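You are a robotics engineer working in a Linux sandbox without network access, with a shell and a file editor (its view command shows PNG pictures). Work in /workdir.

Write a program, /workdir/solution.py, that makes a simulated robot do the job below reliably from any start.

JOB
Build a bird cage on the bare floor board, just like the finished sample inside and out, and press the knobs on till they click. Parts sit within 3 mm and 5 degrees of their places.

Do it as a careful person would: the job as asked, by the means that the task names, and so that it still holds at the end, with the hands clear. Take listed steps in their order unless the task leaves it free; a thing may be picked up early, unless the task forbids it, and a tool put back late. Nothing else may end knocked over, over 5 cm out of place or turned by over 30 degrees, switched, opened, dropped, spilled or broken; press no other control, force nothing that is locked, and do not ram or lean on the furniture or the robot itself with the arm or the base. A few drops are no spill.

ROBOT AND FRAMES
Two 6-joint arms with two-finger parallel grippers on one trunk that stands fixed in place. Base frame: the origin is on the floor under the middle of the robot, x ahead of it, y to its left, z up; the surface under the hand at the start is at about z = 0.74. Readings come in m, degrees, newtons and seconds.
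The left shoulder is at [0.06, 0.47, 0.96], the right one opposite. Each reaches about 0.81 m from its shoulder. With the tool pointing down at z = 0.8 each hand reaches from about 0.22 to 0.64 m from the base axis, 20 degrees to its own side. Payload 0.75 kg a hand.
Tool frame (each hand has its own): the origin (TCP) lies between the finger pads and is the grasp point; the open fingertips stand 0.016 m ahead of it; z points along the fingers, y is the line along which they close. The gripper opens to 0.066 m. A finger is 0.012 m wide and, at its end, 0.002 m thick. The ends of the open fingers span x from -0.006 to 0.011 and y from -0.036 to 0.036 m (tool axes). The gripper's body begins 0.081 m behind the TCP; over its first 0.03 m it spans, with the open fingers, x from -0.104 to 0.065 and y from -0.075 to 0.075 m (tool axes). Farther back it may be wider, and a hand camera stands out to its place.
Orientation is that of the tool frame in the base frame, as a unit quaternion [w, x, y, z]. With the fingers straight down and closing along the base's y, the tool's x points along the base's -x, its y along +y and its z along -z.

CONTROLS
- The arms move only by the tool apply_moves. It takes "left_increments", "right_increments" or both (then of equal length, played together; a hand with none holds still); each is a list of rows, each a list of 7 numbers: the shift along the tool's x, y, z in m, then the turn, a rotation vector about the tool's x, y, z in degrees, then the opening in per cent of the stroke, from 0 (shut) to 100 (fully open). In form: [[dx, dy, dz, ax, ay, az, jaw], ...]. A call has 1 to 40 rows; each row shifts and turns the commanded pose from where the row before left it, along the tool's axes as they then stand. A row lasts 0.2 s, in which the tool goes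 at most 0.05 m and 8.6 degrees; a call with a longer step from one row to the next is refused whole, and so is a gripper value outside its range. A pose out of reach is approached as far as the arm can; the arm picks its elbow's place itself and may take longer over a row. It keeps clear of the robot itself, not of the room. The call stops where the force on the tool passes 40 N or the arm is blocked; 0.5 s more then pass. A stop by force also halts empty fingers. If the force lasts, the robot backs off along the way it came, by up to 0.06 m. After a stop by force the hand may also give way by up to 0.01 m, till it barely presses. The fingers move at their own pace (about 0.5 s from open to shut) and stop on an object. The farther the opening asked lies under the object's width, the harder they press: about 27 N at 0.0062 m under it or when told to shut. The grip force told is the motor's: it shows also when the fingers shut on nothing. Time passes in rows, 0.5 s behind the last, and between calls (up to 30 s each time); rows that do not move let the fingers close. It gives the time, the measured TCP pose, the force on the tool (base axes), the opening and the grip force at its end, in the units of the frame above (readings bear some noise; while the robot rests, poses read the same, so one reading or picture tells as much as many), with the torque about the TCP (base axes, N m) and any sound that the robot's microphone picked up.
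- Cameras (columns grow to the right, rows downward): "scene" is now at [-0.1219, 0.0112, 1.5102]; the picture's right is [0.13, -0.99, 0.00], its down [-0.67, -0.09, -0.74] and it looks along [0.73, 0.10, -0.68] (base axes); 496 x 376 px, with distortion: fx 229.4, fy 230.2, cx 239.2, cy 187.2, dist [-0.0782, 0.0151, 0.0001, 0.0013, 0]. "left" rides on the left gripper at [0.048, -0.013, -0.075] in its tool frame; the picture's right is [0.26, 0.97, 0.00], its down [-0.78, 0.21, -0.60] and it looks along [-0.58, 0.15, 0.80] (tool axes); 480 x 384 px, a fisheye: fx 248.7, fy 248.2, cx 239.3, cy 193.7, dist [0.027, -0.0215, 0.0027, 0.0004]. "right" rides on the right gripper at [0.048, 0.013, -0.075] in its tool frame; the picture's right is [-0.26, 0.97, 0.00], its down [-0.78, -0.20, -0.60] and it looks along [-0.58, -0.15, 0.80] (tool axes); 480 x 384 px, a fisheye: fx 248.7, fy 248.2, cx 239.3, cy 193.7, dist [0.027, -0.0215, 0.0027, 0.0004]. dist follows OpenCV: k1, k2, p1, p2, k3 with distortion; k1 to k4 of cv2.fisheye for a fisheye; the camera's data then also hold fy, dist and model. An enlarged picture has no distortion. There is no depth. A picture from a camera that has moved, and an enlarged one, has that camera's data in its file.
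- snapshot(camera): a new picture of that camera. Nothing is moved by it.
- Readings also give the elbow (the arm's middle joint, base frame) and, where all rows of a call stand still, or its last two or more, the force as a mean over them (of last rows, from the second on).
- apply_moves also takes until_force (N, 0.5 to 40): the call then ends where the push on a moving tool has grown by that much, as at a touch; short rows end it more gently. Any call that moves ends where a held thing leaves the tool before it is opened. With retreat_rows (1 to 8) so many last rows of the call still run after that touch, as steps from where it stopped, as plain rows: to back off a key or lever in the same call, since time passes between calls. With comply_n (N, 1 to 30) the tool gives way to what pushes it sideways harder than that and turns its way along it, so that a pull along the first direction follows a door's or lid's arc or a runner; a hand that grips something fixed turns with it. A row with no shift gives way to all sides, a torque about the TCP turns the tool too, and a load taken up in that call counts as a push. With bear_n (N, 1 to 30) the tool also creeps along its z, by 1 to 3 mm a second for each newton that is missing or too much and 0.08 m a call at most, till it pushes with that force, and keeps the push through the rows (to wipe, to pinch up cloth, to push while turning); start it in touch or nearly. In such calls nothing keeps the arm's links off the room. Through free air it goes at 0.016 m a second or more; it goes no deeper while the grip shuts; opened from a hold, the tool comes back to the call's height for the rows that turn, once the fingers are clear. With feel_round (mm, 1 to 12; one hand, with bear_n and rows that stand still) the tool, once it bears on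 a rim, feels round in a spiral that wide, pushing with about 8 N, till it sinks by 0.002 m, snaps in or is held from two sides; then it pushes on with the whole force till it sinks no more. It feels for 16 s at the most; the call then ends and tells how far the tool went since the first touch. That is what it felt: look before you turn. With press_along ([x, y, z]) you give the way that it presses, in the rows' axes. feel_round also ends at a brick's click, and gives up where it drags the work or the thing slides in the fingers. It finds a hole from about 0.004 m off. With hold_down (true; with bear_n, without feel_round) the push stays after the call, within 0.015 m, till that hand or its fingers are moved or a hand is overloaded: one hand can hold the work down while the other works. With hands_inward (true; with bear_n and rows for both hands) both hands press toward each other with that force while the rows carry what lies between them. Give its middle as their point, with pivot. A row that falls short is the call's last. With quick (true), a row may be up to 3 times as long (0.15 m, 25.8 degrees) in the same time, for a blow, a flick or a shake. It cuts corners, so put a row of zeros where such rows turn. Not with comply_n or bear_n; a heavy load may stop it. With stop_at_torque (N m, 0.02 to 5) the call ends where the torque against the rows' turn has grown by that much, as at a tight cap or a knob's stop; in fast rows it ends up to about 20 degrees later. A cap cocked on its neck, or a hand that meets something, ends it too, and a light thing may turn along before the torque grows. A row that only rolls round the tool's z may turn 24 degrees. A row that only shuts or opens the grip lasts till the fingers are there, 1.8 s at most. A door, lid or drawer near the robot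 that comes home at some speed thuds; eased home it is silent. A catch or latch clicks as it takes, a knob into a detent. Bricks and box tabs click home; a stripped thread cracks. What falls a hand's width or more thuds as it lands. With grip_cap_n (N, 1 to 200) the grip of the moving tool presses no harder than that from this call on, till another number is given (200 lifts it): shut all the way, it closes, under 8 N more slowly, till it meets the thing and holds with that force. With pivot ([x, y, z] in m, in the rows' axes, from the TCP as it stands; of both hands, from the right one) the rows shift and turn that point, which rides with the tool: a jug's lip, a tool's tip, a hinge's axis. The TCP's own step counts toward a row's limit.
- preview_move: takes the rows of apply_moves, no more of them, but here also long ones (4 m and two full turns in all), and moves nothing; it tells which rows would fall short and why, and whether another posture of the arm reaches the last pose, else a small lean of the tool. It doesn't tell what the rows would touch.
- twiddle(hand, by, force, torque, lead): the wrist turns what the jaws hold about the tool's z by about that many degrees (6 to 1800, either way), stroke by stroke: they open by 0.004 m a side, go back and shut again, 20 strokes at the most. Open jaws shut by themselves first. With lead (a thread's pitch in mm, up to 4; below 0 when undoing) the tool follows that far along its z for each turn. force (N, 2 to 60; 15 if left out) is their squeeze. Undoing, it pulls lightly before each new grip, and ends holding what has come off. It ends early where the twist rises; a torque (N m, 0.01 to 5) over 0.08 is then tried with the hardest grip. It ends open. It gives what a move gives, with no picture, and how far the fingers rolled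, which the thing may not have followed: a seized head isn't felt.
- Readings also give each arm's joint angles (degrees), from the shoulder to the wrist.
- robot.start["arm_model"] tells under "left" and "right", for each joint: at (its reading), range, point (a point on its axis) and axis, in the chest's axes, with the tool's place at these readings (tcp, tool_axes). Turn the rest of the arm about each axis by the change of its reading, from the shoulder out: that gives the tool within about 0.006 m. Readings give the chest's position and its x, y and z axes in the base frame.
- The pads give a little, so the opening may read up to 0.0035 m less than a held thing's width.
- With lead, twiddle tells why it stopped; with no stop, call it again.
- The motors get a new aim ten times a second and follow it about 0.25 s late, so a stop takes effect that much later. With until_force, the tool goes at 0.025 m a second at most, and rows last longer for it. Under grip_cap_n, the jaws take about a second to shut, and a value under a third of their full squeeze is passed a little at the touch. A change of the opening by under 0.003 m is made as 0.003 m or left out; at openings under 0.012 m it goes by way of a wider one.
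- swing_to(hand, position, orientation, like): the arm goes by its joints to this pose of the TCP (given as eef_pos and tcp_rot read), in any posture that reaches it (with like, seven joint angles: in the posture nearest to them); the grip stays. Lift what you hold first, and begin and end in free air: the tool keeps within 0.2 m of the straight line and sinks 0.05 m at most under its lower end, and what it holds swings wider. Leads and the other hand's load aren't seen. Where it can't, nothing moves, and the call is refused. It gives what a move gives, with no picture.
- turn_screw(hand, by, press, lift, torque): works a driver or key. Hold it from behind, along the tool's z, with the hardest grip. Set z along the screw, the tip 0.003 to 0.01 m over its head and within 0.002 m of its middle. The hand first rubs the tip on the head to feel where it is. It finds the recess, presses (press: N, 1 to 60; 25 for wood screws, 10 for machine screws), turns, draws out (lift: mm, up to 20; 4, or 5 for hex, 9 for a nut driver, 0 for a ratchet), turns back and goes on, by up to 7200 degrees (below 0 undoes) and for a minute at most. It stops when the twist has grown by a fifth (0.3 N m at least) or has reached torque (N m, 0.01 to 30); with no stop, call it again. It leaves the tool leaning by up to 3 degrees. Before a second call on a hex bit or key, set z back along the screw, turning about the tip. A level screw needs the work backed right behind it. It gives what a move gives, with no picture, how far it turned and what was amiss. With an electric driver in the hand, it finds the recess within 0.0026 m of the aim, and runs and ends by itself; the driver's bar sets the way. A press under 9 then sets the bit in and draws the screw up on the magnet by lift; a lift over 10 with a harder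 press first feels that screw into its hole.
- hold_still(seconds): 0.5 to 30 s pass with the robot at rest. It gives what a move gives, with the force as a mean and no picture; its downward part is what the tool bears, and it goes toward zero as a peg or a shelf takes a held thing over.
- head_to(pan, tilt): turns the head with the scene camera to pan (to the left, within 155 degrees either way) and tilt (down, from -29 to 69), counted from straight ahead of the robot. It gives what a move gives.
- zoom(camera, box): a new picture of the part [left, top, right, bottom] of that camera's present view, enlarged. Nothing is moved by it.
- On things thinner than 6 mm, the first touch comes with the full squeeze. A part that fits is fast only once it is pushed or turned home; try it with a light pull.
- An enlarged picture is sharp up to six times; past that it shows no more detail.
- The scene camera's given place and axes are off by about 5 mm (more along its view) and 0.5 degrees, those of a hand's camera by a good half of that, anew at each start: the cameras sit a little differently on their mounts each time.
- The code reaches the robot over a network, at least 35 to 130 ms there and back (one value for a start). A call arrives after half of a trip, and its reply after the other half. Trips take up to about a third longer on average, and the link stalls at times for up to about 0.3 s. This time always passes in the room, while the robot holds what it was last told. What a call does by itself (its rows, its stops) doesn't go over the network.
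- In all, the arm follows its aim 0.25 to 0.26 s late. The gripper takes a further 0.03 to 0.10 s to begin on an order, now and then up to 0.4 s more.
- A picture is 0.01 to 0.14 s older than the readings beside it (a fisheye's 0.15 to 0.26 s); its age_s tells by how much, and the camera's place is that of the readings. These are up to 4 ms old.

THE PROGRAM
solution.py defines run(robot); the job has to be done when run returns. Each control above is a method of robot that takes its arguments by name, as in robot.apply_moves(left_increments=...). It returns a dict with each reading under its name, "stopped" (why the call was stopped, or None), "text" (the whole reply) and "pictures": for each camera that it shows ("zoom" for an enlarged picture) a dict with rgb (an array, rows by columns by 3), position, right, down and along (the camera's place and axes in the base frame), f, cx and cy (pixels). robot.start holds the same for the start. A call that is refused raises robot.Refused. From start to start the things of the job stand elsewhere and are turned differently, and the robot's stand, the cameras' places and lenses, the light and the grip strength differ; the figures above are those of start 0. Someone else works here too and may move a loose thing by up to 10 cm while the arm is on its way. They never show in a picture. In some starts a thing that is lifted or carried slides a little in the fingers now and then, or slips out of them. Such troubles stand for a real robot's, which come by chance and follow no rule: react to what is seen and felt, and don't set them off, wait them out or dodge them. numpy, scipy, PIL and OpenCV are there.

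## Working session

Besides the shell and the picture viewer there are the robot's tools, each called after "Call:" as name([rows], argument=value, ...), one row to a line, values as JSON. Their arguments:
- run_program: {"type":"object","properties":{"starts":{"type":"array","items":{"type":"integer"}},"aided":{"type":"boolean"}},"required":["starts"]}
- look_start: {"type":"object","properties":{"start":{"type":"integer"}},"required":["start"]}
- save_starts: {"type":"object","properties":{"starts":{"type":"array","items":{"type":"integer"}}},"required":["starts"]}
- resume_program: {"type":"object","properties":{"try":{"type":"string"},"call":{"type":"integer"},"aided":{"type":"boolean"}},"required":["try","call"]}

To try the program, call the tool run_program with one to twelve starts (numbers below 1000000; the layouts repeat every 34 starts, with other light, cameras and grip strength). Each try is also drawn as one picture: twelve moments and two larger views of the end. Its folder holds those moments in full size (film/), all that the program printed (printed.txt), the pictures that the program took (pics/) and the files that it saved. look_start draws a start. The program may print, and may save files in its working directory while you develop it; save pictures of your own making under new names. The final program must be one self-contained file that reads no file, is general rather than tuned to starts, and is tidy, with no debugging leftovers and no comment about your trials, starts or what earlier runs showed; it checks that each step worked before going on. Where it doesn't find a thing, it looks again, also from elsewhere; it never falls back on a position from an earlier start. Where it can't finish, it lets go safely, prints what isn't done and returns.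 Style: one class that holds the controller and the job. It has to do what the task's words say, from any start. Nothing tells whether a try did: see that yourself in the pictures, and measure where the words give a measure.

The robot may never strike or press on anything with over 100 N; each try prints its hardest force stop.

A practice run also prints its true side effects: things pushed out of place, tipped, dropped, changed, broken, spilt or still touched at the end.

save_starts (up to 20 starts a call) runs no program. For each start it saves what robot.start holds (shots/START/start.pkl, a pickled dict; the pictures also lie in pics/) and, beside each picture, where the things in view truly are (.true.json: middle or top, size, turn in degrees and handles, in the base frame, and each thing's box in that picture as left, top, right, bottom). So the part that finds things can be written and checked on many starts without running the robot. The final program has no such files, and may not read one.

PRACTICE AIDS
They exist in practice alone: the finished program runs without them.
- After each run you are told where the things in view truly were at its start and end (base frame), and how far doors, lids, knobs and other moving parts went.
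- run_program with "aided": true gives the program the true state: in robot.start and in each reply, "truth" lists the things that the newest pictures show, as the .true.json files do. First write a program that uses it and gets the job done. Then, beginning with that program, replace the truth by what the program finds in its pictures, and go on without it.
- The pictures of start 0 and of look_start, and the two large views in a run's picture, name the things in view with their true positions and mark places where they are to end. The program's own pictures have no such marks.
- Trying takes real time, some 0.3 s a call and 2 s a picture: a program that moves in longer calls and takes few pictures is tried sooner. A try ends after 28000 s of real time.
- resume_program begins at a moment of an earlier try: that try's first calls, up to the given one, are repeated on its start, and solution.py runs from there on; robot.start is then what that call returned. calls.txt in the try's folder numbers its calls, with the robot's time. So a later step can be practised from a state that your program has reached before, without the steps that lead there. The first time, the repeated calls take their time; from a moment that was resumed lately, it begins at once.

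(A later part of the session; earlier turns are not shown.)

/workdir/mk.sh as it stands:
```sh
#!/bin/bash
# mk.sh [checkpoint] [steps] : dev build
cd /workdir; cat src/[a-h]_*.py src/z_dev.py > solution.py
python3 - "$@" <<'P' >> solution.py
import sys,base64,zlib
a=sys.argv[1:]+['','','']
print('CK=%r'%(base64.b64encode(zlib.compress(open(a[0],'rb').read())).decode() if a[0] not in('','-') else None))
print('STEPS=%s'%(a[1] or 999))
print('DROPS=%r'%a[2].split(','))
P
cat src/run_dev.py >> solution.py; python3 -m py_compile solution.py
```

Call:
resume_program(try="036_start170", call=878)

```text
start 170: the program ran to its end; ended at 1531 s after 67 calls; force stops 0; side effects: none; picture: runs/039_start170/film.png
truly, at the start (base frame, m): cage floor board middle [0.523, 0.126, 0.75], turned 91.0 degrees; cage post middle [0.352, -0.177, 0.84], turned -89.0 degrees; cage post middle [0.353, -0.227, 0.84], turned -89.0 degrees; cage post middle [0.354, -0.277, 0.84], turned -89.0 degrees; cage post middle [0.355, -0.327, 0.84], turned -89.0 degrees; short cage wall middle [0.458, 0.393, 0.822], turned -68.0 degrees; short cage wall middle [0.523, 0.42, 0.822], turned -68.0 degrees; cage door wall middle [0.587, 0.446, 0.822], turned -68.0 degrees; long cage wall middle [0.652, 0.472, 0.822], turned -68.0 degrees; bird perch middle [0.351, -0.127, 0.788], turned -89.0 degrees; seed cup middle [0.439, -0.093, 0.756], turned -95.0 degrees; cage roof middle [0.523, -0.326, 0.76], turned 77.0 degrees; corner knob middle [0.281, 0.193, 0.75], turned -108.0 degrees; corner knob middle [0.262, -0.024, 0.75], turned -94.0 degrees; corner knob middle [0.373, 0.426, 0.75], turned 6.0 degrees; corner knob middle [0.289, -0.181, 0.75], turned -85.0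 degrees
truly, at the end (base frame, m): cage floor board middle [0.408, 0.073, 0.75], turned 89.0 degrees; cage post middle [0.468, 0.181, 0.84], turned -1.0 degrees; cage post middle [0.466, -0.035, 0.84], turned 89.0 degrees; cage post middle [0.332, 0.182, 0.84], turned 88.0 degrees; cage post middle [0.329, -0.034, 0.841], turned -1.0 degrees; short cage wall middle [0.397, -0.035, 0.834], turned 179.0 degrees; short cage wall middle [0.4, 0.181, 0.834], turned 0.0 degrees; cage door wall middle [0.467, 0.073, 0.834], turned -91.0 degrees; long cage wall middle [0.331, 0.073, 0.834], turned -91.0 degrees; bird perch middle [0.398, 0.028, 0.788], turned -90.0 degrees; seed cup middle [0.4, 0.126, 0.762], turned 11.0 degrees; cage roof middle [0.398, 0.073, 0.931], turned 89.0 degrees; corner knob middle [0.468, 0.181, 0.932], turned -18.0 degrees; corner knob middle [0.332, 0.182, 0.932], turned -149.0 degrees; corner knob middle [0.329, -0.035, 0.932], turned -162.0 degrees; corner knob middle [0.466, -0.035, 0.932], turned -102.0 degrees
0.46/49 perch 1/postR:0.63/16 all 0.52 strain 1.8 moved [0. 0. 0.] [0. 0. 0.] 0.5s
   plug off -6.6 [-1.54 -0.03  9.24] [ 0.38 -0.37 -0.22] tool [0.18 1.16 0.18]
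  [449@930] match scene+left+right ok knob 3:0.86/295 board:0.53/48 perch 1/postR:0.62/26 all 0.65 strain 4.2 moved [0.2  0.94 2.05] [-0.33  0.07 -0.1 ] 0.5s
   audit board 0.76 2639
   audit post rack 0.92 399
   audit wall rack 0.77 410
== @933 press knob 3
  [450@938] match scene+left ok knob 3:0.98/128 board:0.54/144 perch 1/postR:0.68/25 all 0.78 strain 2.3 moved [-0.06 -0.07  0.03] [0.17 0.15 0.03] 0.4s
  TEXT 941 heard: snap
   press 22 [ 0.45 -1.07 -0.72] [-2.2, 0.9, 17.5]
The cage is built.
END 15 clicked 4 fails 9 cpu 32
```

```bash
cd /workdir && grep -n "^==\|^the\|^no \|^there\|^END\|^The\|^Not" runs/039_start170/printed.txt | cut -c1-150
```

```text
4:the knob 3 can't be brought to its place
8:the knob 3 can't be brought to its place
21:== @902 [410] fallen knob 3 [375.05 412.23 750.68] up [-1.   -0.02  0.04]
22:== @902 t=1439 fit knob 3 left cost 2.7 tilt 8 to [468.05 180.25 918.  ]
67:== @933 press knob 3
71:The cage is built.
72:END 15 clicked 4 fails 9 cpu 32
```

```bash
cd /workdir && rm -rf src_ctx10a && cp -r src src_ctx10a && ./mk.sh - 999
```

```text
(no output)
```

Call:
run_program(starts=[155,156,157,158,159,160,161,162,163,164,165,166])

```text
start 155: the program ran to its end; ended at 1311 s after 867 calls; force stops 0; side effects: none; picture: runs/040_start155/film.png
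truly, at the start (base frame, m): cage floor board middle [0.498, -0.045, 0.75], turned 177.0 degrees; cage post middle [0.316, -0.247, 0.84], turned -80.0 degrees; cage post middle [0.324, -0.297, 0.84], turned -80.0 degrees; cage post middle [0.333, -0.346, 0.84], turned -80.0 degrees; cage post middle [0.341, -0.395, 0.84], turned -80.0 degrees; short cage wall middle [0.356, 0.262, 0.822], turned -83.0 degrees; short cage wall middle [0.425, 0.271, 0.822], turned -83.0 degrees; cage door wall middle [0.495, 0.28, 0.822], turned -83.0 degrees; long cage wall middle [0.564, 0.289, 0.822], turned -83.0 degrees; bird perch middle [0.307, -0.198, 0.788], turned -80.0 degrees; seed cup middle [0.314, -0.055, 0.756], turned 138.0 degrees; cage roof middle [0.586, -0.395, 0.76], turned -11.0 degrees; corner knob middle [0.381, 0.101, 0.75], turned -159.0 degrees; corner knob middle [0.491, -0.201, 0.75], turned -127.0 degrees; corner knob middle [0.32, 0.124, 0.75], turned 80.0 degrees; corner knob middle [0.328, 0.063, 0.75], turned -73.0 degrees
truly, at the end (base frame, m): cage floor board middle [0.385, 0.011, 0.75], turned -179.0 degrees; cage post middle [0.493, -0.065, 0.841], turned 90.0 degrees; cage post middle [0.277, -0.067, 0.84], turned -179.0 degrees; cage post middle [0.276, 0.069, 0.84], turned 0.0 degrees; cage post middle [0.492, 0.071, 0.84], turned -88.0 degrees; short cage wall middle [0.493, 0.003, 0.834], turned -90.0 degrees; short cage wall middle [0.276, 0.001, 0.834], turned -90.0 degrees; cage door wall middle [0.384, 0.07, 0.834], turned 0.0 degrees; long cage wall middle [0.385, -0.066, 0.834], turned 1.0 degrees; bird perch middle [0.43, 0.003, 0.788], turned 1.0 degrees; seed cup middle [0.333, 0.001, 0.762], turned 27.0 degrees; cage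 roof middle [0.384, 0.002, 0.931], turned 1.0 degrees; corner knob middle [0.492, 0.071, 0.932], turned 51.0 degrees; corner knob middle [0.494, -0.065, 0.932], turned -78.0 degrees; corner knob middle [0.276, 0.069, 0.932], turned -159.0 degrees; corner knob middle [0.277, -0.067, 0.932], turned -152.0 degrees
/51 all 0.71 strain 2.2 moved [-0.12 -0.02  0.14] [ 0.46  0.16 -0.1 ] 0.4s
   plug off -6.6 [-0.63  0.04  9.28] [-0.24 -0.6  -0.23] tool [ 0.15 -0.73  0.19]
  [408@851] match scene+left+right ok knob 3:0.86/285 board:0.00/0 perch 1/postR:0.59/116 all 0.66 strain 4.4 moved [ 0.48 -0.07  1.86] [ 0.12  0.01 -0.14] 0.5s
   audit board 0.83 2514
   audit post rack 0.98 328
   audit wall rack 0.71 694
== @854 press knob 3
  [409@859] match scene+right ok knob 3:0.82/141 board:0.56/65 perch 1/postR:0.75/66 all 0.74 strain 2.3 moved [ 0.21 -0.16 -0.04] [-0.13  0.16  0.09] 0.3s
  TEXT 863 heard: snap
   press 22 [1.14 0.1  0.13] [-7.2, -6.8, 14.4]
The cage is built.
END 15 clicked 4 fails 1 cpu 277

start 156: the program ran to its end; ended at 1574 s after 1032 calls; force stops 0; side effects: none; picture: runs/040_start156/film.png
truly, at the start (base frame, m): cage floor board middle [0.485, -0.044, 0.75], turned -3.0 degrees; cage post middle [0.39, -0.247, 0.84], turned -97.0 degrees; cage post middle [0.384, -0.297, 0.84], turned -97.0 degrees; cage post middle [0.378, -0.347, 0.84], turned -97.0 degrees; cage post middle [0.372, -0.396, 0.84], turned -97.0 degrees; short cage wall middle [0.449, 0.355, 0.822], turned -102.0 degrees; short cage wall middle [0.518, 0.34, 0.822], turned -102.0 degrees; cage door wall middle [0.586, 0.325, 0.822], turned -102.0 degrees; long cage wall middle [0.654, 0.31, 0.822], turned -102.0 degrees; bird perch middle [0.396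, -0.198, 0.788], turned -97.0 degrees; seed cup middle [0.445, 0.151, 0.756], turned 100.0 degrees; cage roof middle [0.576, -0.423, 0.76], turned 3.0 degrees; corner knob middle [0.373, 0.347, 0.75], turned 104.0 degrees; corner knob middle [0.516, 0.109, 0.75], turned 168.0 degrees; corner knob middle [0.517, 0.194, 0.75], turned -8.0 degrees; corner knob middle [0.323, -0.015, 0.75], turned -164.0 degrees
truly, at the end (base frame, m): cage floor board middle [0.414, -0.008, 0.75], turned -174.0 degrees; cage post middle [0.529, -0.073, 0.84], turned 5.0 degrees; cage post middle [0.314, -0.096, 0.84], turned -174.0 degrees; cage post middle [0.515, 0.063, 0.841], turned 6.0 degrees; cage post middle [0.3, 0.04, 0.84], turned 6.0 degrees; short cage wall middle [0.522, -0.005, 0.834], turned 96.0 degrees; short cage wall middle [0.307, -0.028, 0.834], turned -84.0 degrees; cage door wall middle [0.407, 0.051, 0.834], turned 6.0 degrees; long cage wall middle [0.422, -0.084, 0.834], turned -174.0 degrees; bird perch middle [0.46, -0.012, 0.788], turned 6.0 degrees; seed cup middle [0.363, -0.022, 0.762], turned -44.0 degrees; cage roof middle [0.415, -0.017, 0.931], turned 6.0 degrees; corner knob middle [0.314, -0.096, 0.932], turned -162.0 degrees; corner knob middle [0.515, 0.063, 0.932], turned 109.0 degrees; corner knob middle [0.3, 0.04, 0.932], turned 123.0 degrees; corner knob middle [0.529, -0.073, 0.932], turned -22.0 degrees
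/36 all 0.64 strain 3.7 moved [ 0.31 -0.18 -0.2 ] [-0.2  -0.62  0.07] 0.4s
   plug off -7.7 [-1.28 -0.45  8.2 ] [ 0.08 -0.54  0.22] tool [-0.94  0.1  -0.89]
  [587@1016] match left+right ok knob 4:0.89/224 board:0.00/0 perch 1/postR:0.88/56 all 0.63 strain 4.2 moved [-0.16 -0.12  1.83] [-0.28 -0.42  0.  ] 0.4s
   audit board 0.84 1338
   audit post rack 0.99 211
   audit wall rack 0.79 463
== @1019 press knob 4
  [588@1024] match scene+right ok knob 4:0.97/149 board:0.78/171 perch 1/postR:0.66/233 all 0.78 strain 3.8 moved [-0.36 -0.44  0.03] [-0.06  0.25  0.11] 0.5s
  TEXT 1028 heard: snap
   press 22 [ 0.33  0.49 -0.52] [2.2, 3.0, 21.9]
The cage is built.
END 15 clicked 4 fails 2 cpu 346

start 157: the program ran to its end; ended at 603 s after 313 calls; force stops 0; side effects: none; picture: runs/040_start157/film.png
truly, at the start (base frame, m): cage floor board middle [0.495, 0.043, 0.75], turned 162.0 degrees; cage post middle [0.329, -0.293, 0.84], turned -74.0 degrees; cage post middle [0.342, -0.341, 0.84], turned -74.0 degrees; cage post middle [0.356, -0.389, 0.84], turned -74.0 degrees; cage post middle [0.369, -0.438, 0.84], turned -74.0 degrees; short cage wall middle [0.378, 0.328, 0.822], turned -90.0 degrees; short cage wall middle [0.448, 0.328, 0.822], turned -90.0 degrees; cage door wall middle [0.518, 0.328, 0.822], turned -90.0 degrees; long cage wall middle [0.588, 0.327, 0.822], turned -90.0 degrees; bird perch middle [0.315, -0.245, 0.788], turned -74.0 degrees; seed cup middle [0.442, -0.145, 0.756], turned -105.0 degrees; cage roof middle [0.58, -0.386, 0.76], turned -129.0 degrees; corner knob middle [0.301, 0.005, 0.75], turned 134.0 degrees; corner knob middle [0.291, 0.104, 0.75], turned -175.0 degrees; corner knob middle [0.288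, -0.045, 0.75], turned 30.0 degrees; corner knob middle [0.52, -0.136, 0.75], turned 107.0 degrees
truly, at the end (base frame, m): cage floor board middle [0.393, 0.065, 0.75], turned 166.0 degrees; cage post middle [0.329, -0.293, 0.84], turned -74.0 degrees; cage post middle [0.342, -0.341, 0.84], turned -74.0 degrees; cage post middle [0.356, -0.389, 0.84], turned -74.0 degrees; cage post middle [0.369, -0.438, 0.84], turned -74.0 degrees; short cage wall middle [0.378, 0.328, 0.822], turned -90.0 degrees; short cage wall middle [0.448, 0.328, 0.822], turned -90.0 degrees; cage door wall middle [0.518, 0.328, 0.822], turned -90.0 degrees; long cage wall middle [0.588, 0.327, 0.822], turned -90.0 degrees; bird perch middle [0.315, -0.245, 0.788], turned -74.0 degrees; seed cup middle [0.34, 0.07, 0.762], turned 74.0 degrees; cage roof middle [0.58, -0.386, 0.76], turned -129.0 degrees; corner knob middle [0.454, -0.276, 0.75], turned -96.0 degrees; corner knob middle [0.38, 0.506, 0.75], turned 78.0 degrees; corner knob middle [0.326, -0.137, 0.75], turned 77.0 degrees; corner knob middle [0.52, -0.136, 0.75], turned 107.0 degrees
 66 783] 0.67@[371  63 751] 0.6s
  [112@312] best_of scene+left cup n=40 worth 73.79 at [351.12  65.86 761.4 ] -180 3.0s
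== @312 [112] fallen cup [351.12  65.86 761.4 ] up [ 0.01 -0.01 -1.  ]
the cup can't be brought to its place
Not done: a perch isn't in its place; a cup isn't in its place; a post isn't in its place; a post isn't in its place; a post isn't in its place; a post isn't in its place; a short wall isn't in its place; a short wall isn't in its place; a door wall isn't in its place; a long wall isn't in its place; a roof isn't in its place; a knob isn't in its place; a knob isn't in its place; a knob isn't in its place; a knob isn't in its place
END 0 clicked 0 fails 14 cpu 186

start 158: the program ran to its end; ended at 1590 s after 1027 calls; force stops 0; side effects: none; picture: runs/040_start158/film.png
truly, at the start (base frame, m): cage floor board middle [0.576, 0.051, 0.75], turned -175.0 degrees; cage post middle [0.435, -0.207, 0.84], turned -95.0 degrees; cage post middle [0.431, -0.257, 0.84], turned -95.0 degrees; cage post middle [0.426, -0.307, 0.84], turned -95.0 degrees; cage post middle [0.422, -0.357, 0.84], turned -95.0 degrees; short cage wall middle [0.431, 0.355, 0.822], turned -96.0 degrees; short cage wall middle [0.501, 0.347, 0.822], turned -96.0 degrees; cage door wall middle [0.57, 0.34, 0.822], turned -96.0 degrees; long cage wall middle [0.64, 0.332, 0.822], turned -96.0 degrees; bird perch middle [0.439, -0.158, 0.788], turned -95.0 degrees; seed cup middle [0.378, -0.033, 0.756], turned -117.0 degrees; cage roof middle [0.655, -0.171, 0.76], turned 2.0 degrees; corner knob middle [0.471, 0.21, 0.75], turned 47.0 degrees; corner knob middle [0.38, 0.146, 0.75], turned 31.0 degrees; corner knob middle [0.591, 0.186, 0.75], turned -151.0 degrees; corner knob middle [0.355, -0.191, 0.75], turned 85.0 degrees
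truly, at the end (base frame, m): cage floor board middle [0.394, 0.028, 0.75], turned 92.0 degrees; cage post middle [0.313, 0.134, 0.84], turned 92.0 degrees; cage post middle [0.457, -0.077, 0.84], turned 2.0 degrees; cage post middle [0.321, -0.083, 0.84], turned -88.0 degrees; cage post middle [0.449, 0.139, 0.84], turned 92.0 degrees; short cage wall middle [0.389, -0.08, 0.834], turned 2.0 degrees; short cage wall middle [0.381, 0.136, 0.834], turned 2.0 degrees; cage door wall middle [0.453, 0.031, 0.834], turned -88.0 degrees; long cage wall middle [0.317, 0.026, 0.834], turned -88.0 degrees; bird perch middle [0.387, -0.017, 0.788], turned -88.0 degrees; seed cup middle [0.383, 0.079, 0.762], turned -173.0 degrees; cage roof middle [0.385, 0.028, 0.931], turned 92.0 degrees; corner knob middle [0.321, -0.083, 0.932], turned 180.0 degrees; corner knob middle [0.313, 0.134, 0.932], turned -152.0 degrees; corner knob middle [0.449, 0.139, 0.932], turned 67.0 degrees; corner knob middle [0.457, -0.077, 0.932], turned -69.0 degrees
ll 0.69 strain 2.0 moved [-0.13  0.02 -0.13] [ 0.3   0.05 -0.06] 0.5s
   plug off -10.3 [-0.79  0.16  5.63] [-0.09 -0.24 -0.02] tool [-0.39 -0.46 -3.41]
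  [448@1012] match scene+left+right ok knob 2:0.97/278 board:0.79/72 perch 1/postR:0.63/133 all 0.72 strain 4.2 moved [ 0.2  -0.26  1.85] [ 0.12  0.02 -0.  ] 0.5s
   audit board 0.79 3195
   audit post rack 0.91 369
   audit wall rack 0.77 436
== @1015 press knob 2
  [449@1020] match scene+right ok knob 2:0.95/144 board:0.73/90 perch 1/postR:0.80/96 all 0.76 strain 2.9 moved [-0.02 -0.1   0.05] [-0.19  0.11 -0.07] 0.3s
  TEXT 1023 heard: snap
   press 22 [1.07 0.61 0.31] [0.0, -0.5, 19.9]
The cage is built.
END 15 clicked 4 fails 3 cpu 339

start 159: the program ran to its end; ended at 1368 s after 897 calls; force stops 0; side effects: none; picture: runs/040_start159/film.png
truly, at the start (base frame, m): cage floor board middle [0.555, 0.064, 0.75], turned 87.0 degrees; cage post middle [0.383, -0.224, 0.84], turned -83.0 degrees; cage post middle [0.389, -0.274, 0.84], turned -83.0 degrees; cage post middle [0.396, -0.323, 0.84], turned -83.0 degrees; cage post middle [0.402, -0.373, 0.84], turned -83.0 degrees; short cage wall middle [0.423, 0.388, 0.822], turned -86.0 degrees; short cage wall middle [0.492, 0.393, 0.822], turned -86.0 degrees; cage door wall middle [0.562, 0.398, 0.822], turned -86.0 degrees; long cage wall middle [0.632, 0.404, 0.822], turned -86.0 degrees; bird perch middle [0.376, -0.175, 0.788], turned -83.0 degrees; seed cup middle [0.409, 0.028, 0.756], turned 42.0 degrees; cage roof middle [0.605, -0.247, 0.76], turned -25.0 degrees; corner knob middle [0.381, 0.213, 0.75], turned -174.0 degrees; corner knob middle [0.384, 0.147, 0.75], turned -134.0 degrees; corner knob middle [0.32, 0.184, 0.75], turned 89.0 degrees; corner knob middle [0.361, 0.091, 0.75], turned 87.0 degrees
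truly, at the end (base frame, m): cage floor board middle [0.379, 0.017, 0.75], turned 88.0 degrees; cage post middle [0.306, 0.128, 0.84], turned 88.0 degrees; cage post middle [0.442, 0.123, 0.84], turned 88.0 degrees; cage post middle [0.298, -0.089, 0.84], turned -92.0 degrees; cage post middle [0.434, -0.093, 0.84], turned -94.0 degrees; short cage wall middle [0.366, -0.091, 0.834], turned -2.0 degrees; short cage wall middle [0.374, 0.125, 0.834], turned -2.0 degrees; cage door wall middle [0.438, 0.015, 0.834], turned -92.0 degrees; long cage wall middle [0.302, 0.019, 0.834], turned -92.0 degrees; bird perch middle [0.368, -0.028, 0.788], turned -92.0 degrees; seed cup middle [0.372, 0.069, 0.762], turned -68.0 degrees; cage roof middle [0.37, 0.017, 0.931], turned 88.0 degrees; corner knob middle [0.442, 0.123, 0.932], turned 36.0 degrees; corner knob middle [0.298, -0.089, 0.932], turned 167.0 degrees; corner knob middle [0.306, 0.128, 0.932], turned -149.0 degrees; corner knob middle [0.434, -0.093, 0.932], turned 137.0 degrees
1/48 perch 1/postR:0.88/30 all 0.53 strain 2.9 moved [0. 0. 0.] [0. 0. 0.] 0.5s
   plug off -7.0 [ 0.27 -0.68  8.84] [-0.09 -0.73 -0.12] tool [-0.24  0.08 -0.25]
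  [421@881] match scene+left+right ok knob 2:0.83/280 board:0.51/48 perch 1/postR:0.63/49 all 0.63 strain 4.7 moved [0.06 0.06 2.45] [-0.19  0.05 -0.05] 0.5s
   audit board 0.81 3187
   audit post rack 0.96 353
   audit wall rack 0.83 403
== @884 press knob 2
  [422@889] match scene+left ok knob 2:0.97/144 board:0.66/87 perch 1/postR:0.74/16 all 0.72 strain 3.1 moved [ 0.02  0.   -0.03] [0.15 0.02 0.03] 0.3s
  TEXT 893 heard: snap
   press 22 [ 1.61 -0.26 -0.52] [1.2, -0.1, 18.5]
The cage is built.
END 15 clicked 4 fails 1 cpu 274

start 160: the program ran to its end; ended at 1436 s after 936 calls; force stops 0; side effects: none; picture: runs/040_start160/film.png
truly, at the start (base frame, m): cage floor board middle [0.501, -0.005, 0.75], turned 179.0 degrees; cage post middle [0.345, -0.202, 0.84], turned -90.0 degrees; cage post middle [0.345, -0.252, 0.84], turned -90.0 degrees; cage post middle [0.345, -0.302, 0.84], turned -90.0 degrees; cage post middle [0.345, -0.352, 0.84], turned -90.0 degrees; short cage wall middle [0.417, 0.343, 0.822], turned -77.0 degrees; short cage wall middle [0.485, 0.359, 0.822], turned -77.0 degrees; cage door wall middle [0.554, 0.375, 0.822], turned -77.0 degrees; long cage wall middle [0.622, 0.39, 0.822], turned -77.0 degrees; bird perch middle [0.345, -0.152, 0.788], turned -90.0 degrees; seed cup middle [0.329, 0.053, 0.756], turned -162.0 degrees; cage roof middle [0.594, -0.416, 0.76], turned -78.0 degrees; corner knob middle [0.46, 0.15, 0.75], turned 121.0 degrees; corner knob middle [0.582, 0.204, 0.75], turned -133.0 degrees; corner knob middle [0.348, 0.188, 0.75], turned 119.0 degrees; corner knob middle [0.519, -0.15, 0.75], turned 61.0 degrees
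truly, at the end (base frame, m): cage floor board middle [0.43, 0.055, 0.75], turned 179.0 degrees; cage post middle [0.54, 0.112, 0.84], turned -91.0 degrees; cage post middle [0.537, -0.024, 0.84], turned 179.0 degrees; cage post middle [0.32, -0.019, 0.841], turned -91.0 degrees; cage post middle [0.323, 0.116, 0.84], turned -91.0 degrees; short cage wall middle [0.538, 0.044, 0.834], turned -91.0 degrees; short cage wall middle [0.322, 0.048, 0.834], turned -91.0 degrees; cage door wall middle [0.432, 0.114, 0.834], turned -1.0 degrees; long cage wall middle [0.428, -0.022, 0.834], turned -1.0 degrees; bird perch middle [0.475, 0.045, 0.788], turned 179.0 degrees; seed cup middle [0.378, 0.047, 0.762], turned -171.0 degrees; cage roof middle [0.43, 0.047, 0.931], turned -1.0 degrees; corner knob middle [0.32, -0.019, 0.932], turned -177.0 degrees; corner knob middle [0.54, 0.112, 0.932], turned 107.0 degrees; corner knob middle [0.323, 0.116, 0.932], turned 138.0 degrees; corner knob middle [0.537, -0.024, 0.932], turned -103.0 degrees
.83/106 all 0.73 strain 2.0 moved [-0.   -0.28  0.02] [-0.62  0.14 -0.23] 0.4s
   plug off -8.8 [-0.56 -0.22  6.99] [-0.38 -0.7  -0.36] tool [-0.21  0.51 -2.09]
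  [420@920] match scene+left+right ok knob 4:0.88/281 board:0.00/0 perch 1/postR:0.81/131 all 0.74 strain 5.3 moved [0.34 0.19 1.92] [-0.51 -0.   -0.19] 0.5s
   audit board 0.83 2290
   audit post rack 0.92 375
   audit wall rack 0.81 772
== @923 press knob 4
  [421@928] match scene+left ok knob 4:0.89/128 board:0.54/32 perch 1/postR:0.85/111 all 0.74 strain 2.2 moved [-0.    0.08 -0.03] [0.34 0.11 0.03] 0.3s
  TEXT 932 heard: snap
   press 22 [ 1.64 -1.48 -0.25] [-0.6, 1.0, 18.7]
The cage is built.
END 15 clicked 4 fails 1 cpu 275

start 161: the program ran to its end; ended at 1329 s after 874 calls; force stops 0; side effects: none; picture: runs/040_start161/film.png
truly, at the start (base frame, m): cage floor board middle [0.63, 0.111, 0.75], turned -94.0 degrees; cage post middle [0.47, -0.112, 0.84], turned -90.0 degrees; cage post middle [0.469, -0.162, 0.84], turned -90.0 degrees; cage post middle [0.469, -0.212, 0.84], turned -90.0 degrees; cage post middle [0.469, -0.262, 0.84], turned -90.0 degrees; short cage wall middle [0.486, 0.366, 0.822], turned -63.0 degrees; short cage wall middle [0.548, 0.398, 0.822], turned -63.0 degrees; cage door wall middle [0.61, 0.43, 0.822], turned -63.0 degrees; long cage wall middle [0.672, 0.462, 0.822], turned -63.0 degrees; bird perch middle [0.47, -0.062, 0.788], turned -90.0 degrees; seed cup middle [0.419, 0.042, 0.756], turned 80.0 degrees; cage roof middle [0.685, -0.259, 0.76], turned 95.0 degrees; corner knob middle [0.46, 0.181, 0.75], turned -170.0 degrees; corner knob middle [0.478, 0.126, 0.75], turned 159.0 degrees; corner knob middle [0.366, 0.298, 0.75], turned -26.0 degrees; corner knob middle [0.385, -0.165, 0.75], turned 24.0 degrees
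truly, at the end (base frame, m): cage floor board middle [0.412, 0.117, 0.75], turned -90.0 degrees; cage post middle [0.488, 0.225, 0.84], turned 0.0 degrees; cage post middle [0.354, 0.008, 0.84], turned 0.0 degrees; cage post middle [0.49, 0.009, 0.84], turned -179.0 degrees; cage post middle [0.352, 0.224, 0.84], turned -90.0 degrees; short cage wall middle [0.421, 0.225, 0.834], turned 0.0 degrees; short cage wall middle [0.422, 0.008, 0.834], turned 0.0 degrees; cage door wall middle [0.353, 0.116, 0.834], turned -90.0 degrees; long cage wall middle [0.489, 0.117, 0.834], turned -90.0 degrees; bird perch middle [0.421, 0.161, 0.788], turned -90.0 degrees; seed cup middle [0.422, 0.064, 0.762], turned 78.0 degrees; cage roof middle [0.421, 0.117, 0.93], turned 90.0 degrees; corner knob middle [0.352, 0.224, 0.932], turned 51.0 degrees; corner knob middle [0.488, 0.225, 0.932], turned 52.0 degrees; corner knob middle [0.354, 0.008, 0.932], turned -138.0 degrees; corner knob middle [0.49, 0.009, 0.932], turned -76.0 degrees
ll 0.78 strain 2.5 moved [-0.05 -0.06 -0.14] [-0.26 -0.05 -0.01] 0.5s
   plug off -6.5 [-0.31 -0.58  9.42] [ 0.12 -0.28  0.3 ] tool [-0.16  0.02  0.38]
  [377@857] match scene+left+right ok knob 1:0.93/284 board:0.92/116 perch 1/postR:0.80/90 all 0.77 strain 4.7 moved [-0.15  0.21  1.98] [-0.49 -0.04 -0.22] 0.5s
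   audit board 0.81 1907
   audit post rack 0.98 331
   audit wall rack 0.88 213
== @860 press knob 1
  [378@865] match scene+left ok knob 1:0.96/139 board:0.92/345 perch 1/postR:0.79/102 all 0.87 strain 2.2 moved [-0.07 -0.03  0.01] [ 0.37 -0.14  0.01] 0.4s
  TEXT 870 heard: snap
   press 22 [ 1.21 -0.99 -0.67] [-0.5, -0.2, 18.6]
The cage is built.
END 15 clicked 4 fails 0 cpu 239

start 162: the program ran to its end; ended at 1462 s after 924 calls; force stops 0; side effects: none; picture: runs/040_start162/film.png
truly, at the start (base frame, m): cage floor board middle [0.559, 0.026, 0.75], turned -90.0 degrees; cage post middle [0.405, -0.198, 0.84], turned -88.0 degrees; cage post middle [0.406, -0.248, 0.84], turned -88.0 degrees; cage post middle [0.408, -0.298, 0.84], turned -88.0 degrees; cage post middle [0.41, -0.348, 0.84], turned -88.0 degrees; short cage wall middle [0.444, 0.37, 0.822], turned -98.0 degrees; short cage wall middle [0.513, 0.36, 0.822], turned -98.0 degrees; cage door wall middle [0.583, 0.35, 0.822], turned -98.0 degrees; long cage wall middle [0.652, 0.34, 0.822], turned -98.0 degrees; bird perch middle [0.403, -0.148, 0.788], turned -88.0 degrees; seed cup middle [0.337, -0.006, 0.756], turned -138.0 degrees; cage roof middle [0.62, -0.315, 0.76], turned 58.0 degrees; corner knob middle [0.496, 0.199, 0.75], turned -175.0 degrees; corner knob middle [0.694, 0.173, 0.75], turned 38.0 degrees; corner knob middle [0.427, 0.092, 0.75], turned 92.0 degrees; corner knob middle [0.377, 0.091, 0.75], turned -32.0 degrees
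truly, at the end (base frame, m): cage floor board middle [0.387, 0.048, 0.75], turned -106.0 degrees; cage post middle [0.433, -0.076, 0.841], turned -13.0 degrees; cage post middle [0.301, -0.04, 0.84], turned 164.0 degrees; cage post middle [0.359, 0.168, 0.841], turned 74.0 degrees; cage post middle [0.491, 0.132, 0.84], turned -106.0 degrees; short cage wall middle [0.367, -0.058, 0.834], turned 165.0 degrees; short cage wall middle [0.425, 0.15, 0.834], turned -15.0 degrees; cage door wall middle [0.33, 0.064, 0.834], turned -106.0 degrees; long cage wall middle [0.462, 0.028, 0.834], turned -106.0 degrees; bird perch middle [0.408, 0.089, 0.788], turned -105.0 degrees; seed cup middle [0.381, -0.004, 0.762], turned 133.0 degrees; cage roof middle [0.395, 0.046, 0.931], turned 75.0 degrees; corner knob middle [0.433, -0.076, 0.932], turned 136.0 degrees; corner knob middle [0.301, -0.04, 0.932], turned -156.0 degrees; corner knob middle [0.491, 0.132, 0.932], turned 91.0 degrees; corner knob middle [0.359, 0.168, 0.932], turned 71.0 degrees
20 all 0.62 strain 3.0 moved [-0.28  0.12  0.12] [-0.17 -0.01  0.25] 0.4s
   plug off -7.0 [ 0.25 -0.48  8.93] [-0.12 -0.13  0.19] tool [-0.28  0.14 -0.07]
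  [449@909] match scene+left+right ok knob 4:0.96/272 board:0.80/164 perch 1/postR:0.72/147 all 0.70 strain 5.5 moved [-0.02 -1.09  2.16] [-0.08 -0.13 -0.06] 0.7s
   audit board 0.85 3303
   audit post rack 0.93 381
   audit wall rack 0.72 225
== @912 press knob 4
  [450@917] match scene+right ok knob 4:0.96/150 board:0.75/103 perch 1/postR:0.83/80 all 0.81 strain 1.8 moved [-0.02 -0.07  0.01] [-0.02  0.13 -0.08] 0.4s
  TEXT 920 heard: snap
   press 22 [1.98 1.5  0.11] [5.0, 4.9, 21.8]
The cage is built.
END 15 clicked 4 fails 2 cpu 297

start 163: the program ran to its end; ended at 1330 s after 947 calls; force stops 0; side effects: none; picture: runs/040_start163/film.png
truly, at the start (base frame, m): cage floor board middle [0.53, 0.007, 0.75], turned -175.0 degrees; cage post middle [0.368, -0.277, 0.84], turned -95.0 degrees; cage post middle [0.364, -0.327, 0.84], turned -95.0 degrees; cage post middle [0.36, -0.377, 0.84], turned -95.0 degrees; cage post middle [0.356, -0.426, 0.84], turned -95.0 degrees; short cage wall middle [0.408, 0.335, 0.822], turned -91.0 degrees; short cage wall middle [0.478, 0.334, 0.822], turned -91.0 degrees; cage door wall middle [0.548, 0.334, 0.822], turned -91.0 degrees; long cage wall middle [0.618, 0.333, 0.822], turned -91.0 degrees; bird perch middle [0.372, -0.227, 0.788], turned -95.0 degrees; seed cup middle [0.347, -0.105, 0.756], turned 47.0 degrees; cage roof middle [0.608, -0.32, 0.76], turned -86.0 degrees; corner knob middle [0.282, 0.311, 0.75], turned 176.0 degrees; corner knob middle [0.535, 0.199, 0.75], turned -26.0 degrees; corner knob middle [0.389, 0.175, 0.75], turned -90.0 degrees; corner knob middle [0.279, -0.296, 0.75], turned -19.0 degrees
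truly, at the end (base frame, m): cage floor board middle [0.377, 0.038, 0.75], turned 179.0 degrees; cage post middle [0.484, -0.04, 0.84], turned -2.0 degrees; cage post middle [0.268, -0.038, 0.84], turned 180.0 degrees; cage post middle [0.27, 0.098, 0.84], turned -1.0 degrees; cage post middle [0.486, 0.096, 0.841], turned -90.0 degrees; short cage wall middle [0.485, 0.028, 0.834], turned 90.0 degrees; short cage wall middle [0.269, 0.031, 0.834], turned -91.0 degrees; cage door wall middle [0.377, 0.097, 0.834], turned 0.0 degrees; long cage wall middle [0.376, -0.039, 0.834], turned -1.0 degrees; bird perch middle [0.422, 0.028, 0.788], turned -1.0 degrees; seed cup middle [0.326, 0.03, 0.762], turned 131.0 degrees; cage roof middle [0.377, 0.029, 0.931], turned 0.0 degrees; corner knob middle [0.485, 0.096, 0.932], turned 77.0 degrees; corner knob middle [0.27, 0.098, 0.932], turned 118.0 degrees; corner knob middle [0.268, -0.038, 0.932], turned 162.0 degrees; corner knob middle [0.484, -0.04, 0.932], turned -75.0 degrees
/139 all 0.67 strain 3.4 moved [-0.25 -0.17 -0.2 ] [-0.26  0.1  -0.01] 0.6s
   plug off -8.9 [-0.18 -0.98  7.08] [ 0.02  0.02 -0.17] tool [-0.75  0.13 -1.91]
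  [443@931] match scene+left+right ok knob 4:0.90/268 board:0.00/1 perch 1/postR:0.74/216 all 0.73 strain 4.7 moved [-0.09  0.03  2.03] [-0.03 -0.09 -0.15] 0.6s
   audit board 0.86 2309
   audit post rack 0.97 304
   audit wall rack 0.79 382
== @934 press knob 4
  [444@939] match scene+left ok knob 4:0.98/130 board:0.81/49 perch 1/postR:0.83/133 all 0.75 strain 4.0 moved [-0.26  0.08  0.04] [0.19 0.17 0.17] 0.3s
  TEXT 943 heard: snap
   press 22 [ 0.29 -0.15 -0.2 ] [-4.6, 4.0, 12.6]
The cage is built.
END 15 clicked 4 fails 3 cpu 286

start 164: the program ran to its end; ended at 1630 s after 1022 calls; force stops 0; side effects: none; picture: runs/040_start164/film.png
truly, at the start (base frame, m): cage floor board middle [0.583, 0.078, 0.75], turned -66.0 degrees; cage post middle [0.482, -0.241, 0.84], turned -95.0 degrees; cage post middle [0.477, -0.291, 0.84], turned -95.0 degrees; cage post middle [0.473, -0.341, 0.84], turned -95.0 degrees; cage post middle [0.469, -0.39, 0.84], turned -95.0 degrees; short cage wall middle [0.438, 0.383, 0.822], turned -87.0 degrees; short cage wall middle [0.508, 0.386, 0.822], turned -87.0 degrees; cage door wall middle [0.578, 0.39, 0.822], turned -87.0 degrees; long cage wall middle [0.648, 0.393, 0.822], turned -87.0 degrees; bird perch middle [0.486, -0.191, 0.788], turned -95.0 degrees; seed cup middle [0.423, -0.117, 0.756], turned -10.0 degrees; cage roof middle [0.701, -0.296, 0.76], turned 63.0 degrees; corner knob middle [0.416, 0.169, 0.75], turned 119.0 degrees; corner knob middle [0.385, 0.355, 0.75], turned -113.0 degrees; corner knob middle [0.499, -0.106, 0.75], turned 168.0 degrees; corner knob middle [0.394, 0.264, 0.75], turned -156.0 degrees
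truly, at the end (base frame, m): cage floor board middle [0.463, 0.019, 0.75], turned -60.0 degrees; cage post middle [0.465, -0.105, 0.84], turned 120.0 degrees; cage post middle [0.357, 0.083, 0.84], turned -60.0 degrees; cage post middle [0.583, -0.037, 0.84], turned -150.0 degrees; cage post middle [0.476, 0.151, 0.84], turned -150.0 degrees; short cage wall middle [0.416, 0.117, 0.834], turned -150.0 degrees; short cage wall middle [0.525, -0.071, 0.834], turned -150.0 degrees; cage door wall middle [0.412, -0.011, 0.834], turned -60.0 degrees; long cage wall middle [0.53, 0.056, 0.834], turned -60.0 degrees; bird perch middle [0.448, 0.063, 0.788], turned -60.0 degrees; seed cup middle [0.496, -0.022, 0.762], turned -88.0 degrees; cage roof middle [0.47, 0.023, 0.931], turned 120.0 degrees; corner knob middle [0.357, 0.083, 0.932], turned -153.0 degrees; corner knob middle [0.476, 0.151, 0.932], turned 58.0 degrees; corner knob middle [0.583, -0.037, 0.932], turned -173.0 degrees; corner knob middle [0.465, -0.105, 0.932], turned 132.0 degrees
82/219 all 0.74 strain 2.9 moved [0.24 0.06 0.01] [-0.09 -0.02 -0.02] 0.5s
   plug off -5.0 [-0.39  0.   10.93] [0.13 0.03 0.08] tool [0.28 0.45 1.93]
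  [425@1004] match scene+left+right ok knob 4:0.94/251 board:0.74/190 perch 1/postR:0.75/207 all 0.79 strain 5.2 moved [0.12 0.31 2.25] [ 0.09 -0.06 -0.04] 0.5s
   audit board 0.83 3105
   audit post rack 0.92 334
   audit wall rack 0.79 531
== @1007 press knob 4
  [426@1012] match scene+left ok knob 4:0.98/137 board:0.76/162 perch 1/postR:0.75/201 all 0.80 strain 2.8 moved [-0.08 -0.06  0.02] [ 0.    0.18 -0.02] 0.4s
  TEXT 1018 heard: snap
   press 22 [ 0.84 -0.83 -0.52] [-5.7, 6.2, 15.7]
The cage is built.
END 15 clicked 4 fails 3 cpu 279

start 165: the program ran to its end; ended at 1386 s after 921 calls; force stops 0; side effects: none; picture: runs/040_start165/film.png
truly, at the start (base frame, m): cage floor board middle [0.579, 0.041, 0.75], turned 90.0 degrees; cage post middle [0.435, -0.259, 0.84], turned -89.0 degrees; cage post middle [0.436, -0.309, 0.84], turned -89.0 degrees; cage post middle [0.437, -0.359, 0.84], turned -89.0 degrees; cage post middle [0.438, -0.409, 0.84], turned -89.0 degrees; short cage wall middle [0.494, 0.269, 0.822], turned -84.0 degrees; short cage wall middle [0.564, 0.277, 0.822], turned -84.0 degrees; cage door wall middle [0.633, 0.285, 0.822], turned -84.0 degrees; long cage wall middle [0.703, 0.293, 0.822], turned -84.0 degrees; bird perch middle [0.434, -0.209, 0.788], turned -89.0 degrees; seed cup middle [0.532, -0.129, 0.756], turned -106.0 degrees; cage roof middle [0.705, -0.318, 0.76], turned -78.0 degrees; corner knob middle [0.437, 0.165, 0.75], turned -169.0 degrees; corner knob middle [0.396, 0.28, 0.75], turned -129.0 degrees; corner knob middle [0.403, -0.019, 0.75], turned 168.0 degrees; corner knob middle [0.362, -0.393, 0.75], turned 4.0 degrees
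truly, at the end (base frame, m): cage floor board middle [0.446, -0.026, 0.75], turned 90.0 degrees; cage post middle [0.368, 0.082, 0.84], turned 90.0 degrees; cage post middle [0.369, -0.135, 0.84], turned -90.0 degrees; cage post middle [0.504, 0.082, 0.84], turned 90.0 degrees; cage post middle [0.505, -0.134, 0.841], turned -90.0 degrees; short cage wall middle [0.437, -0.134, 0.834], turned 180.0 degrees; short cage wall middle [0.436, 0.082, 0.834], turned 0.0 degrees; cage door wall middle [0.505, -0.026, 0.834], turned -90.0 degrees; long cage wall middle [0.369, -0.026, 0.834], turned -90.0 degrees; bird perch middle [0.437, -0.071, 0.788], turned -90.0 degrees; seed cup middle [0.437, 0.025, 0.762], turned -129.0 degrees; cage roof middle [0.436, -0.027, 0.931], turned -90.0 degrees; corner knob middle [0.369, -0.135, 0.932], turned 141.0 degrees; corner knob middle [0.504, 0.082, 0.932], turned 73.0 degrees; corner knob middle [0.368, 0.082, 0.932], turned -157.0 degrees; corner knob middle [0.505, -0.134, 0.932], turned -80.0 degrees
0.64/72 all 0.65 strain 3.6 moved [-0.17 -0.35  0.14] [-0.03  0.25  0.03] 0.4s
   plug off -9.4 [-0.69 -0.39  6.53] [ 0.3   0.33 -0.  ] tool [-0.52  0.1  -2.43]
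  [371@906] match left+right ok knob 3:0.92/242 board:0.79/25 perch 1/postR:0.53/65 all 0.68 strain 4.9 moved [0.03 0.23 2.34] [-0.17 -0.15  0.03] 0.4s
   audit board 0.84 1464
   audit post rack 0.97 169
   audit wall rack 0.97 824
== @909 press knob 3
  [372@914] match scene+right ok knob 3:0.95/145 board:0.84/163 perch 1/postR:0.66/173 all 0.79 strain 2.6 moved [-0.45 -0.42 -0.01] [-0.02  0.19 -0.05] 0.5s
  TEXT 917 heard: snap
   press 22 [ 1.26  1.05 -0.6 ] [-0.8, -2.1, 20.7]
The cage is built.
END 15 clicked 4 fails 0 cpu 258

start 166: the program ran to its end; ended at 1236 s after 849 calls; force stops 0; side effects: none; picture: runs/040_start166/film.png
truly, at the start (base frame, m): cage floor board middle [0.534, -0.012, 0.75], turned 162.0 degrees; cage post middle [0.416, -0.244, 0.84], turned -88.0 degrees; cage post middle [0.418, -0.294, 0.84], turned -88.0 degrees; cage post middle [0.419, -0.344, 0.84], turned -88.0 degrees; cage post middle [0.421, -0.394, 0.84], turned -88.0 degrees; short cage wall middle [0.428, 0.227, 0.822], turned -69.0 degrees; short cage wall middle [0.493, 0.251, 0.822], turned -69.0 degrees; cage door wall middle [0.559, 0.276, 0.822], turned -69.0 degrees; long cage wall middle [0.624, 0.301, 0.822], turned -69.0 degrees; bird perch middle [0.415, -0.194, 0.788], turned -88.0 degrees; seed cup middle [0.319, -0.202, 0.756], turned 59.0 degrees; cage roof middle [0.652, -0.403, 0.76], turned 79.0 degrees; corner knob middle [0.334, 0.075, 0.75], turned 125.0 degrees; corner knob middle [0.348, 0.146, 0.75], turned 145.0 degrees; corner knob middle [0.353, -0.369, 0.75], turned 79.0 degrees; corner knob middle [0.346, -0.074, 0.75], turned -142.0 degrees
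truly, at the end (base frame, m): cage floor board middle [0.438, 0.01, 0.75], turned 136.0 degrees; cage post middle [0.401, 0.127, 0.84], turned 46.0 degrees; cage post middle [0.557, -0.022, 0.841], turned -134.0 degrees; cage post middle [0.462, -0.12, 0.84], turned 136.0 degrees; cage post middle [0.306, 0.03, 0.841], turned -44.0 degrees; short cage wall middle [0.354, 0.079, 0.834], turned -134.0 degrees; short cage wall middle [0.51, -0.071, 0.834], turned 46.0 degrees; cage door wall middle [0.479, 0.052, 0.834], turned -44.0 degrees; long cage wall middle [0.384, -0.046, 0.834], turned -44.0 degrees; bird perch middle [0.464, -0.028, 0.788], turned -44.0 degrees; seed cup middle [0.394, 0.04, 0.762], turned 119.0 degrees; cage roof middle [0.431, 0.003, 0.931], turned 136.0 degrees; corner knob middle [0.401, 0.127, 0.932], turned 21.0 degrees; corner knob middle [0.557, -0.022, 0.932], turned 148.0 degrees; corner knob middle [0.306, 0.03, 0.932], turned -175.0 degrees; corner knob middle [0.462, -0.12, 0.932], turned -61.0 degrees
0.00/0 all 0.60 strain 2.7 moved [-0.23 -0.15 -0.38] [ 0.12 -0.12 -0.02] 0.4s
   plug off -8.0 [-1.37  0.8   7.93] [ 0.17 -0.14  0.23] tool [-1.16  0.31 -1.09]
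  [366@832] match scene+left+right ok knob 4:0.76/313 board:0.85/116 perch 1/postR:0.71/86 all 0.73 strain 5.4 moved [-0.34  0.29  1.84] [-0.08 -0.12 -0.18] 0.6s
   audit board 0.81 2584
   audit post rack 0.97 321
   audit wall rack 0.89 303
== @835 press knob 4
  [367@840] match scene+right ok knob 4:0.97/142 board:0.85/185 perch 1/postR:0.70/44 all 0.83 strain 3.2 moved [0.11 0.2  0.13] [-0.11  0.06 -0.09] 0.5s
  TEXT 845 heard: snap
   press 22 [0.98 1.41 0.01] [4.0, 8.2, 20.9]
The cage is built.
END 15 clicked 4 fails 0 cpu 240
```

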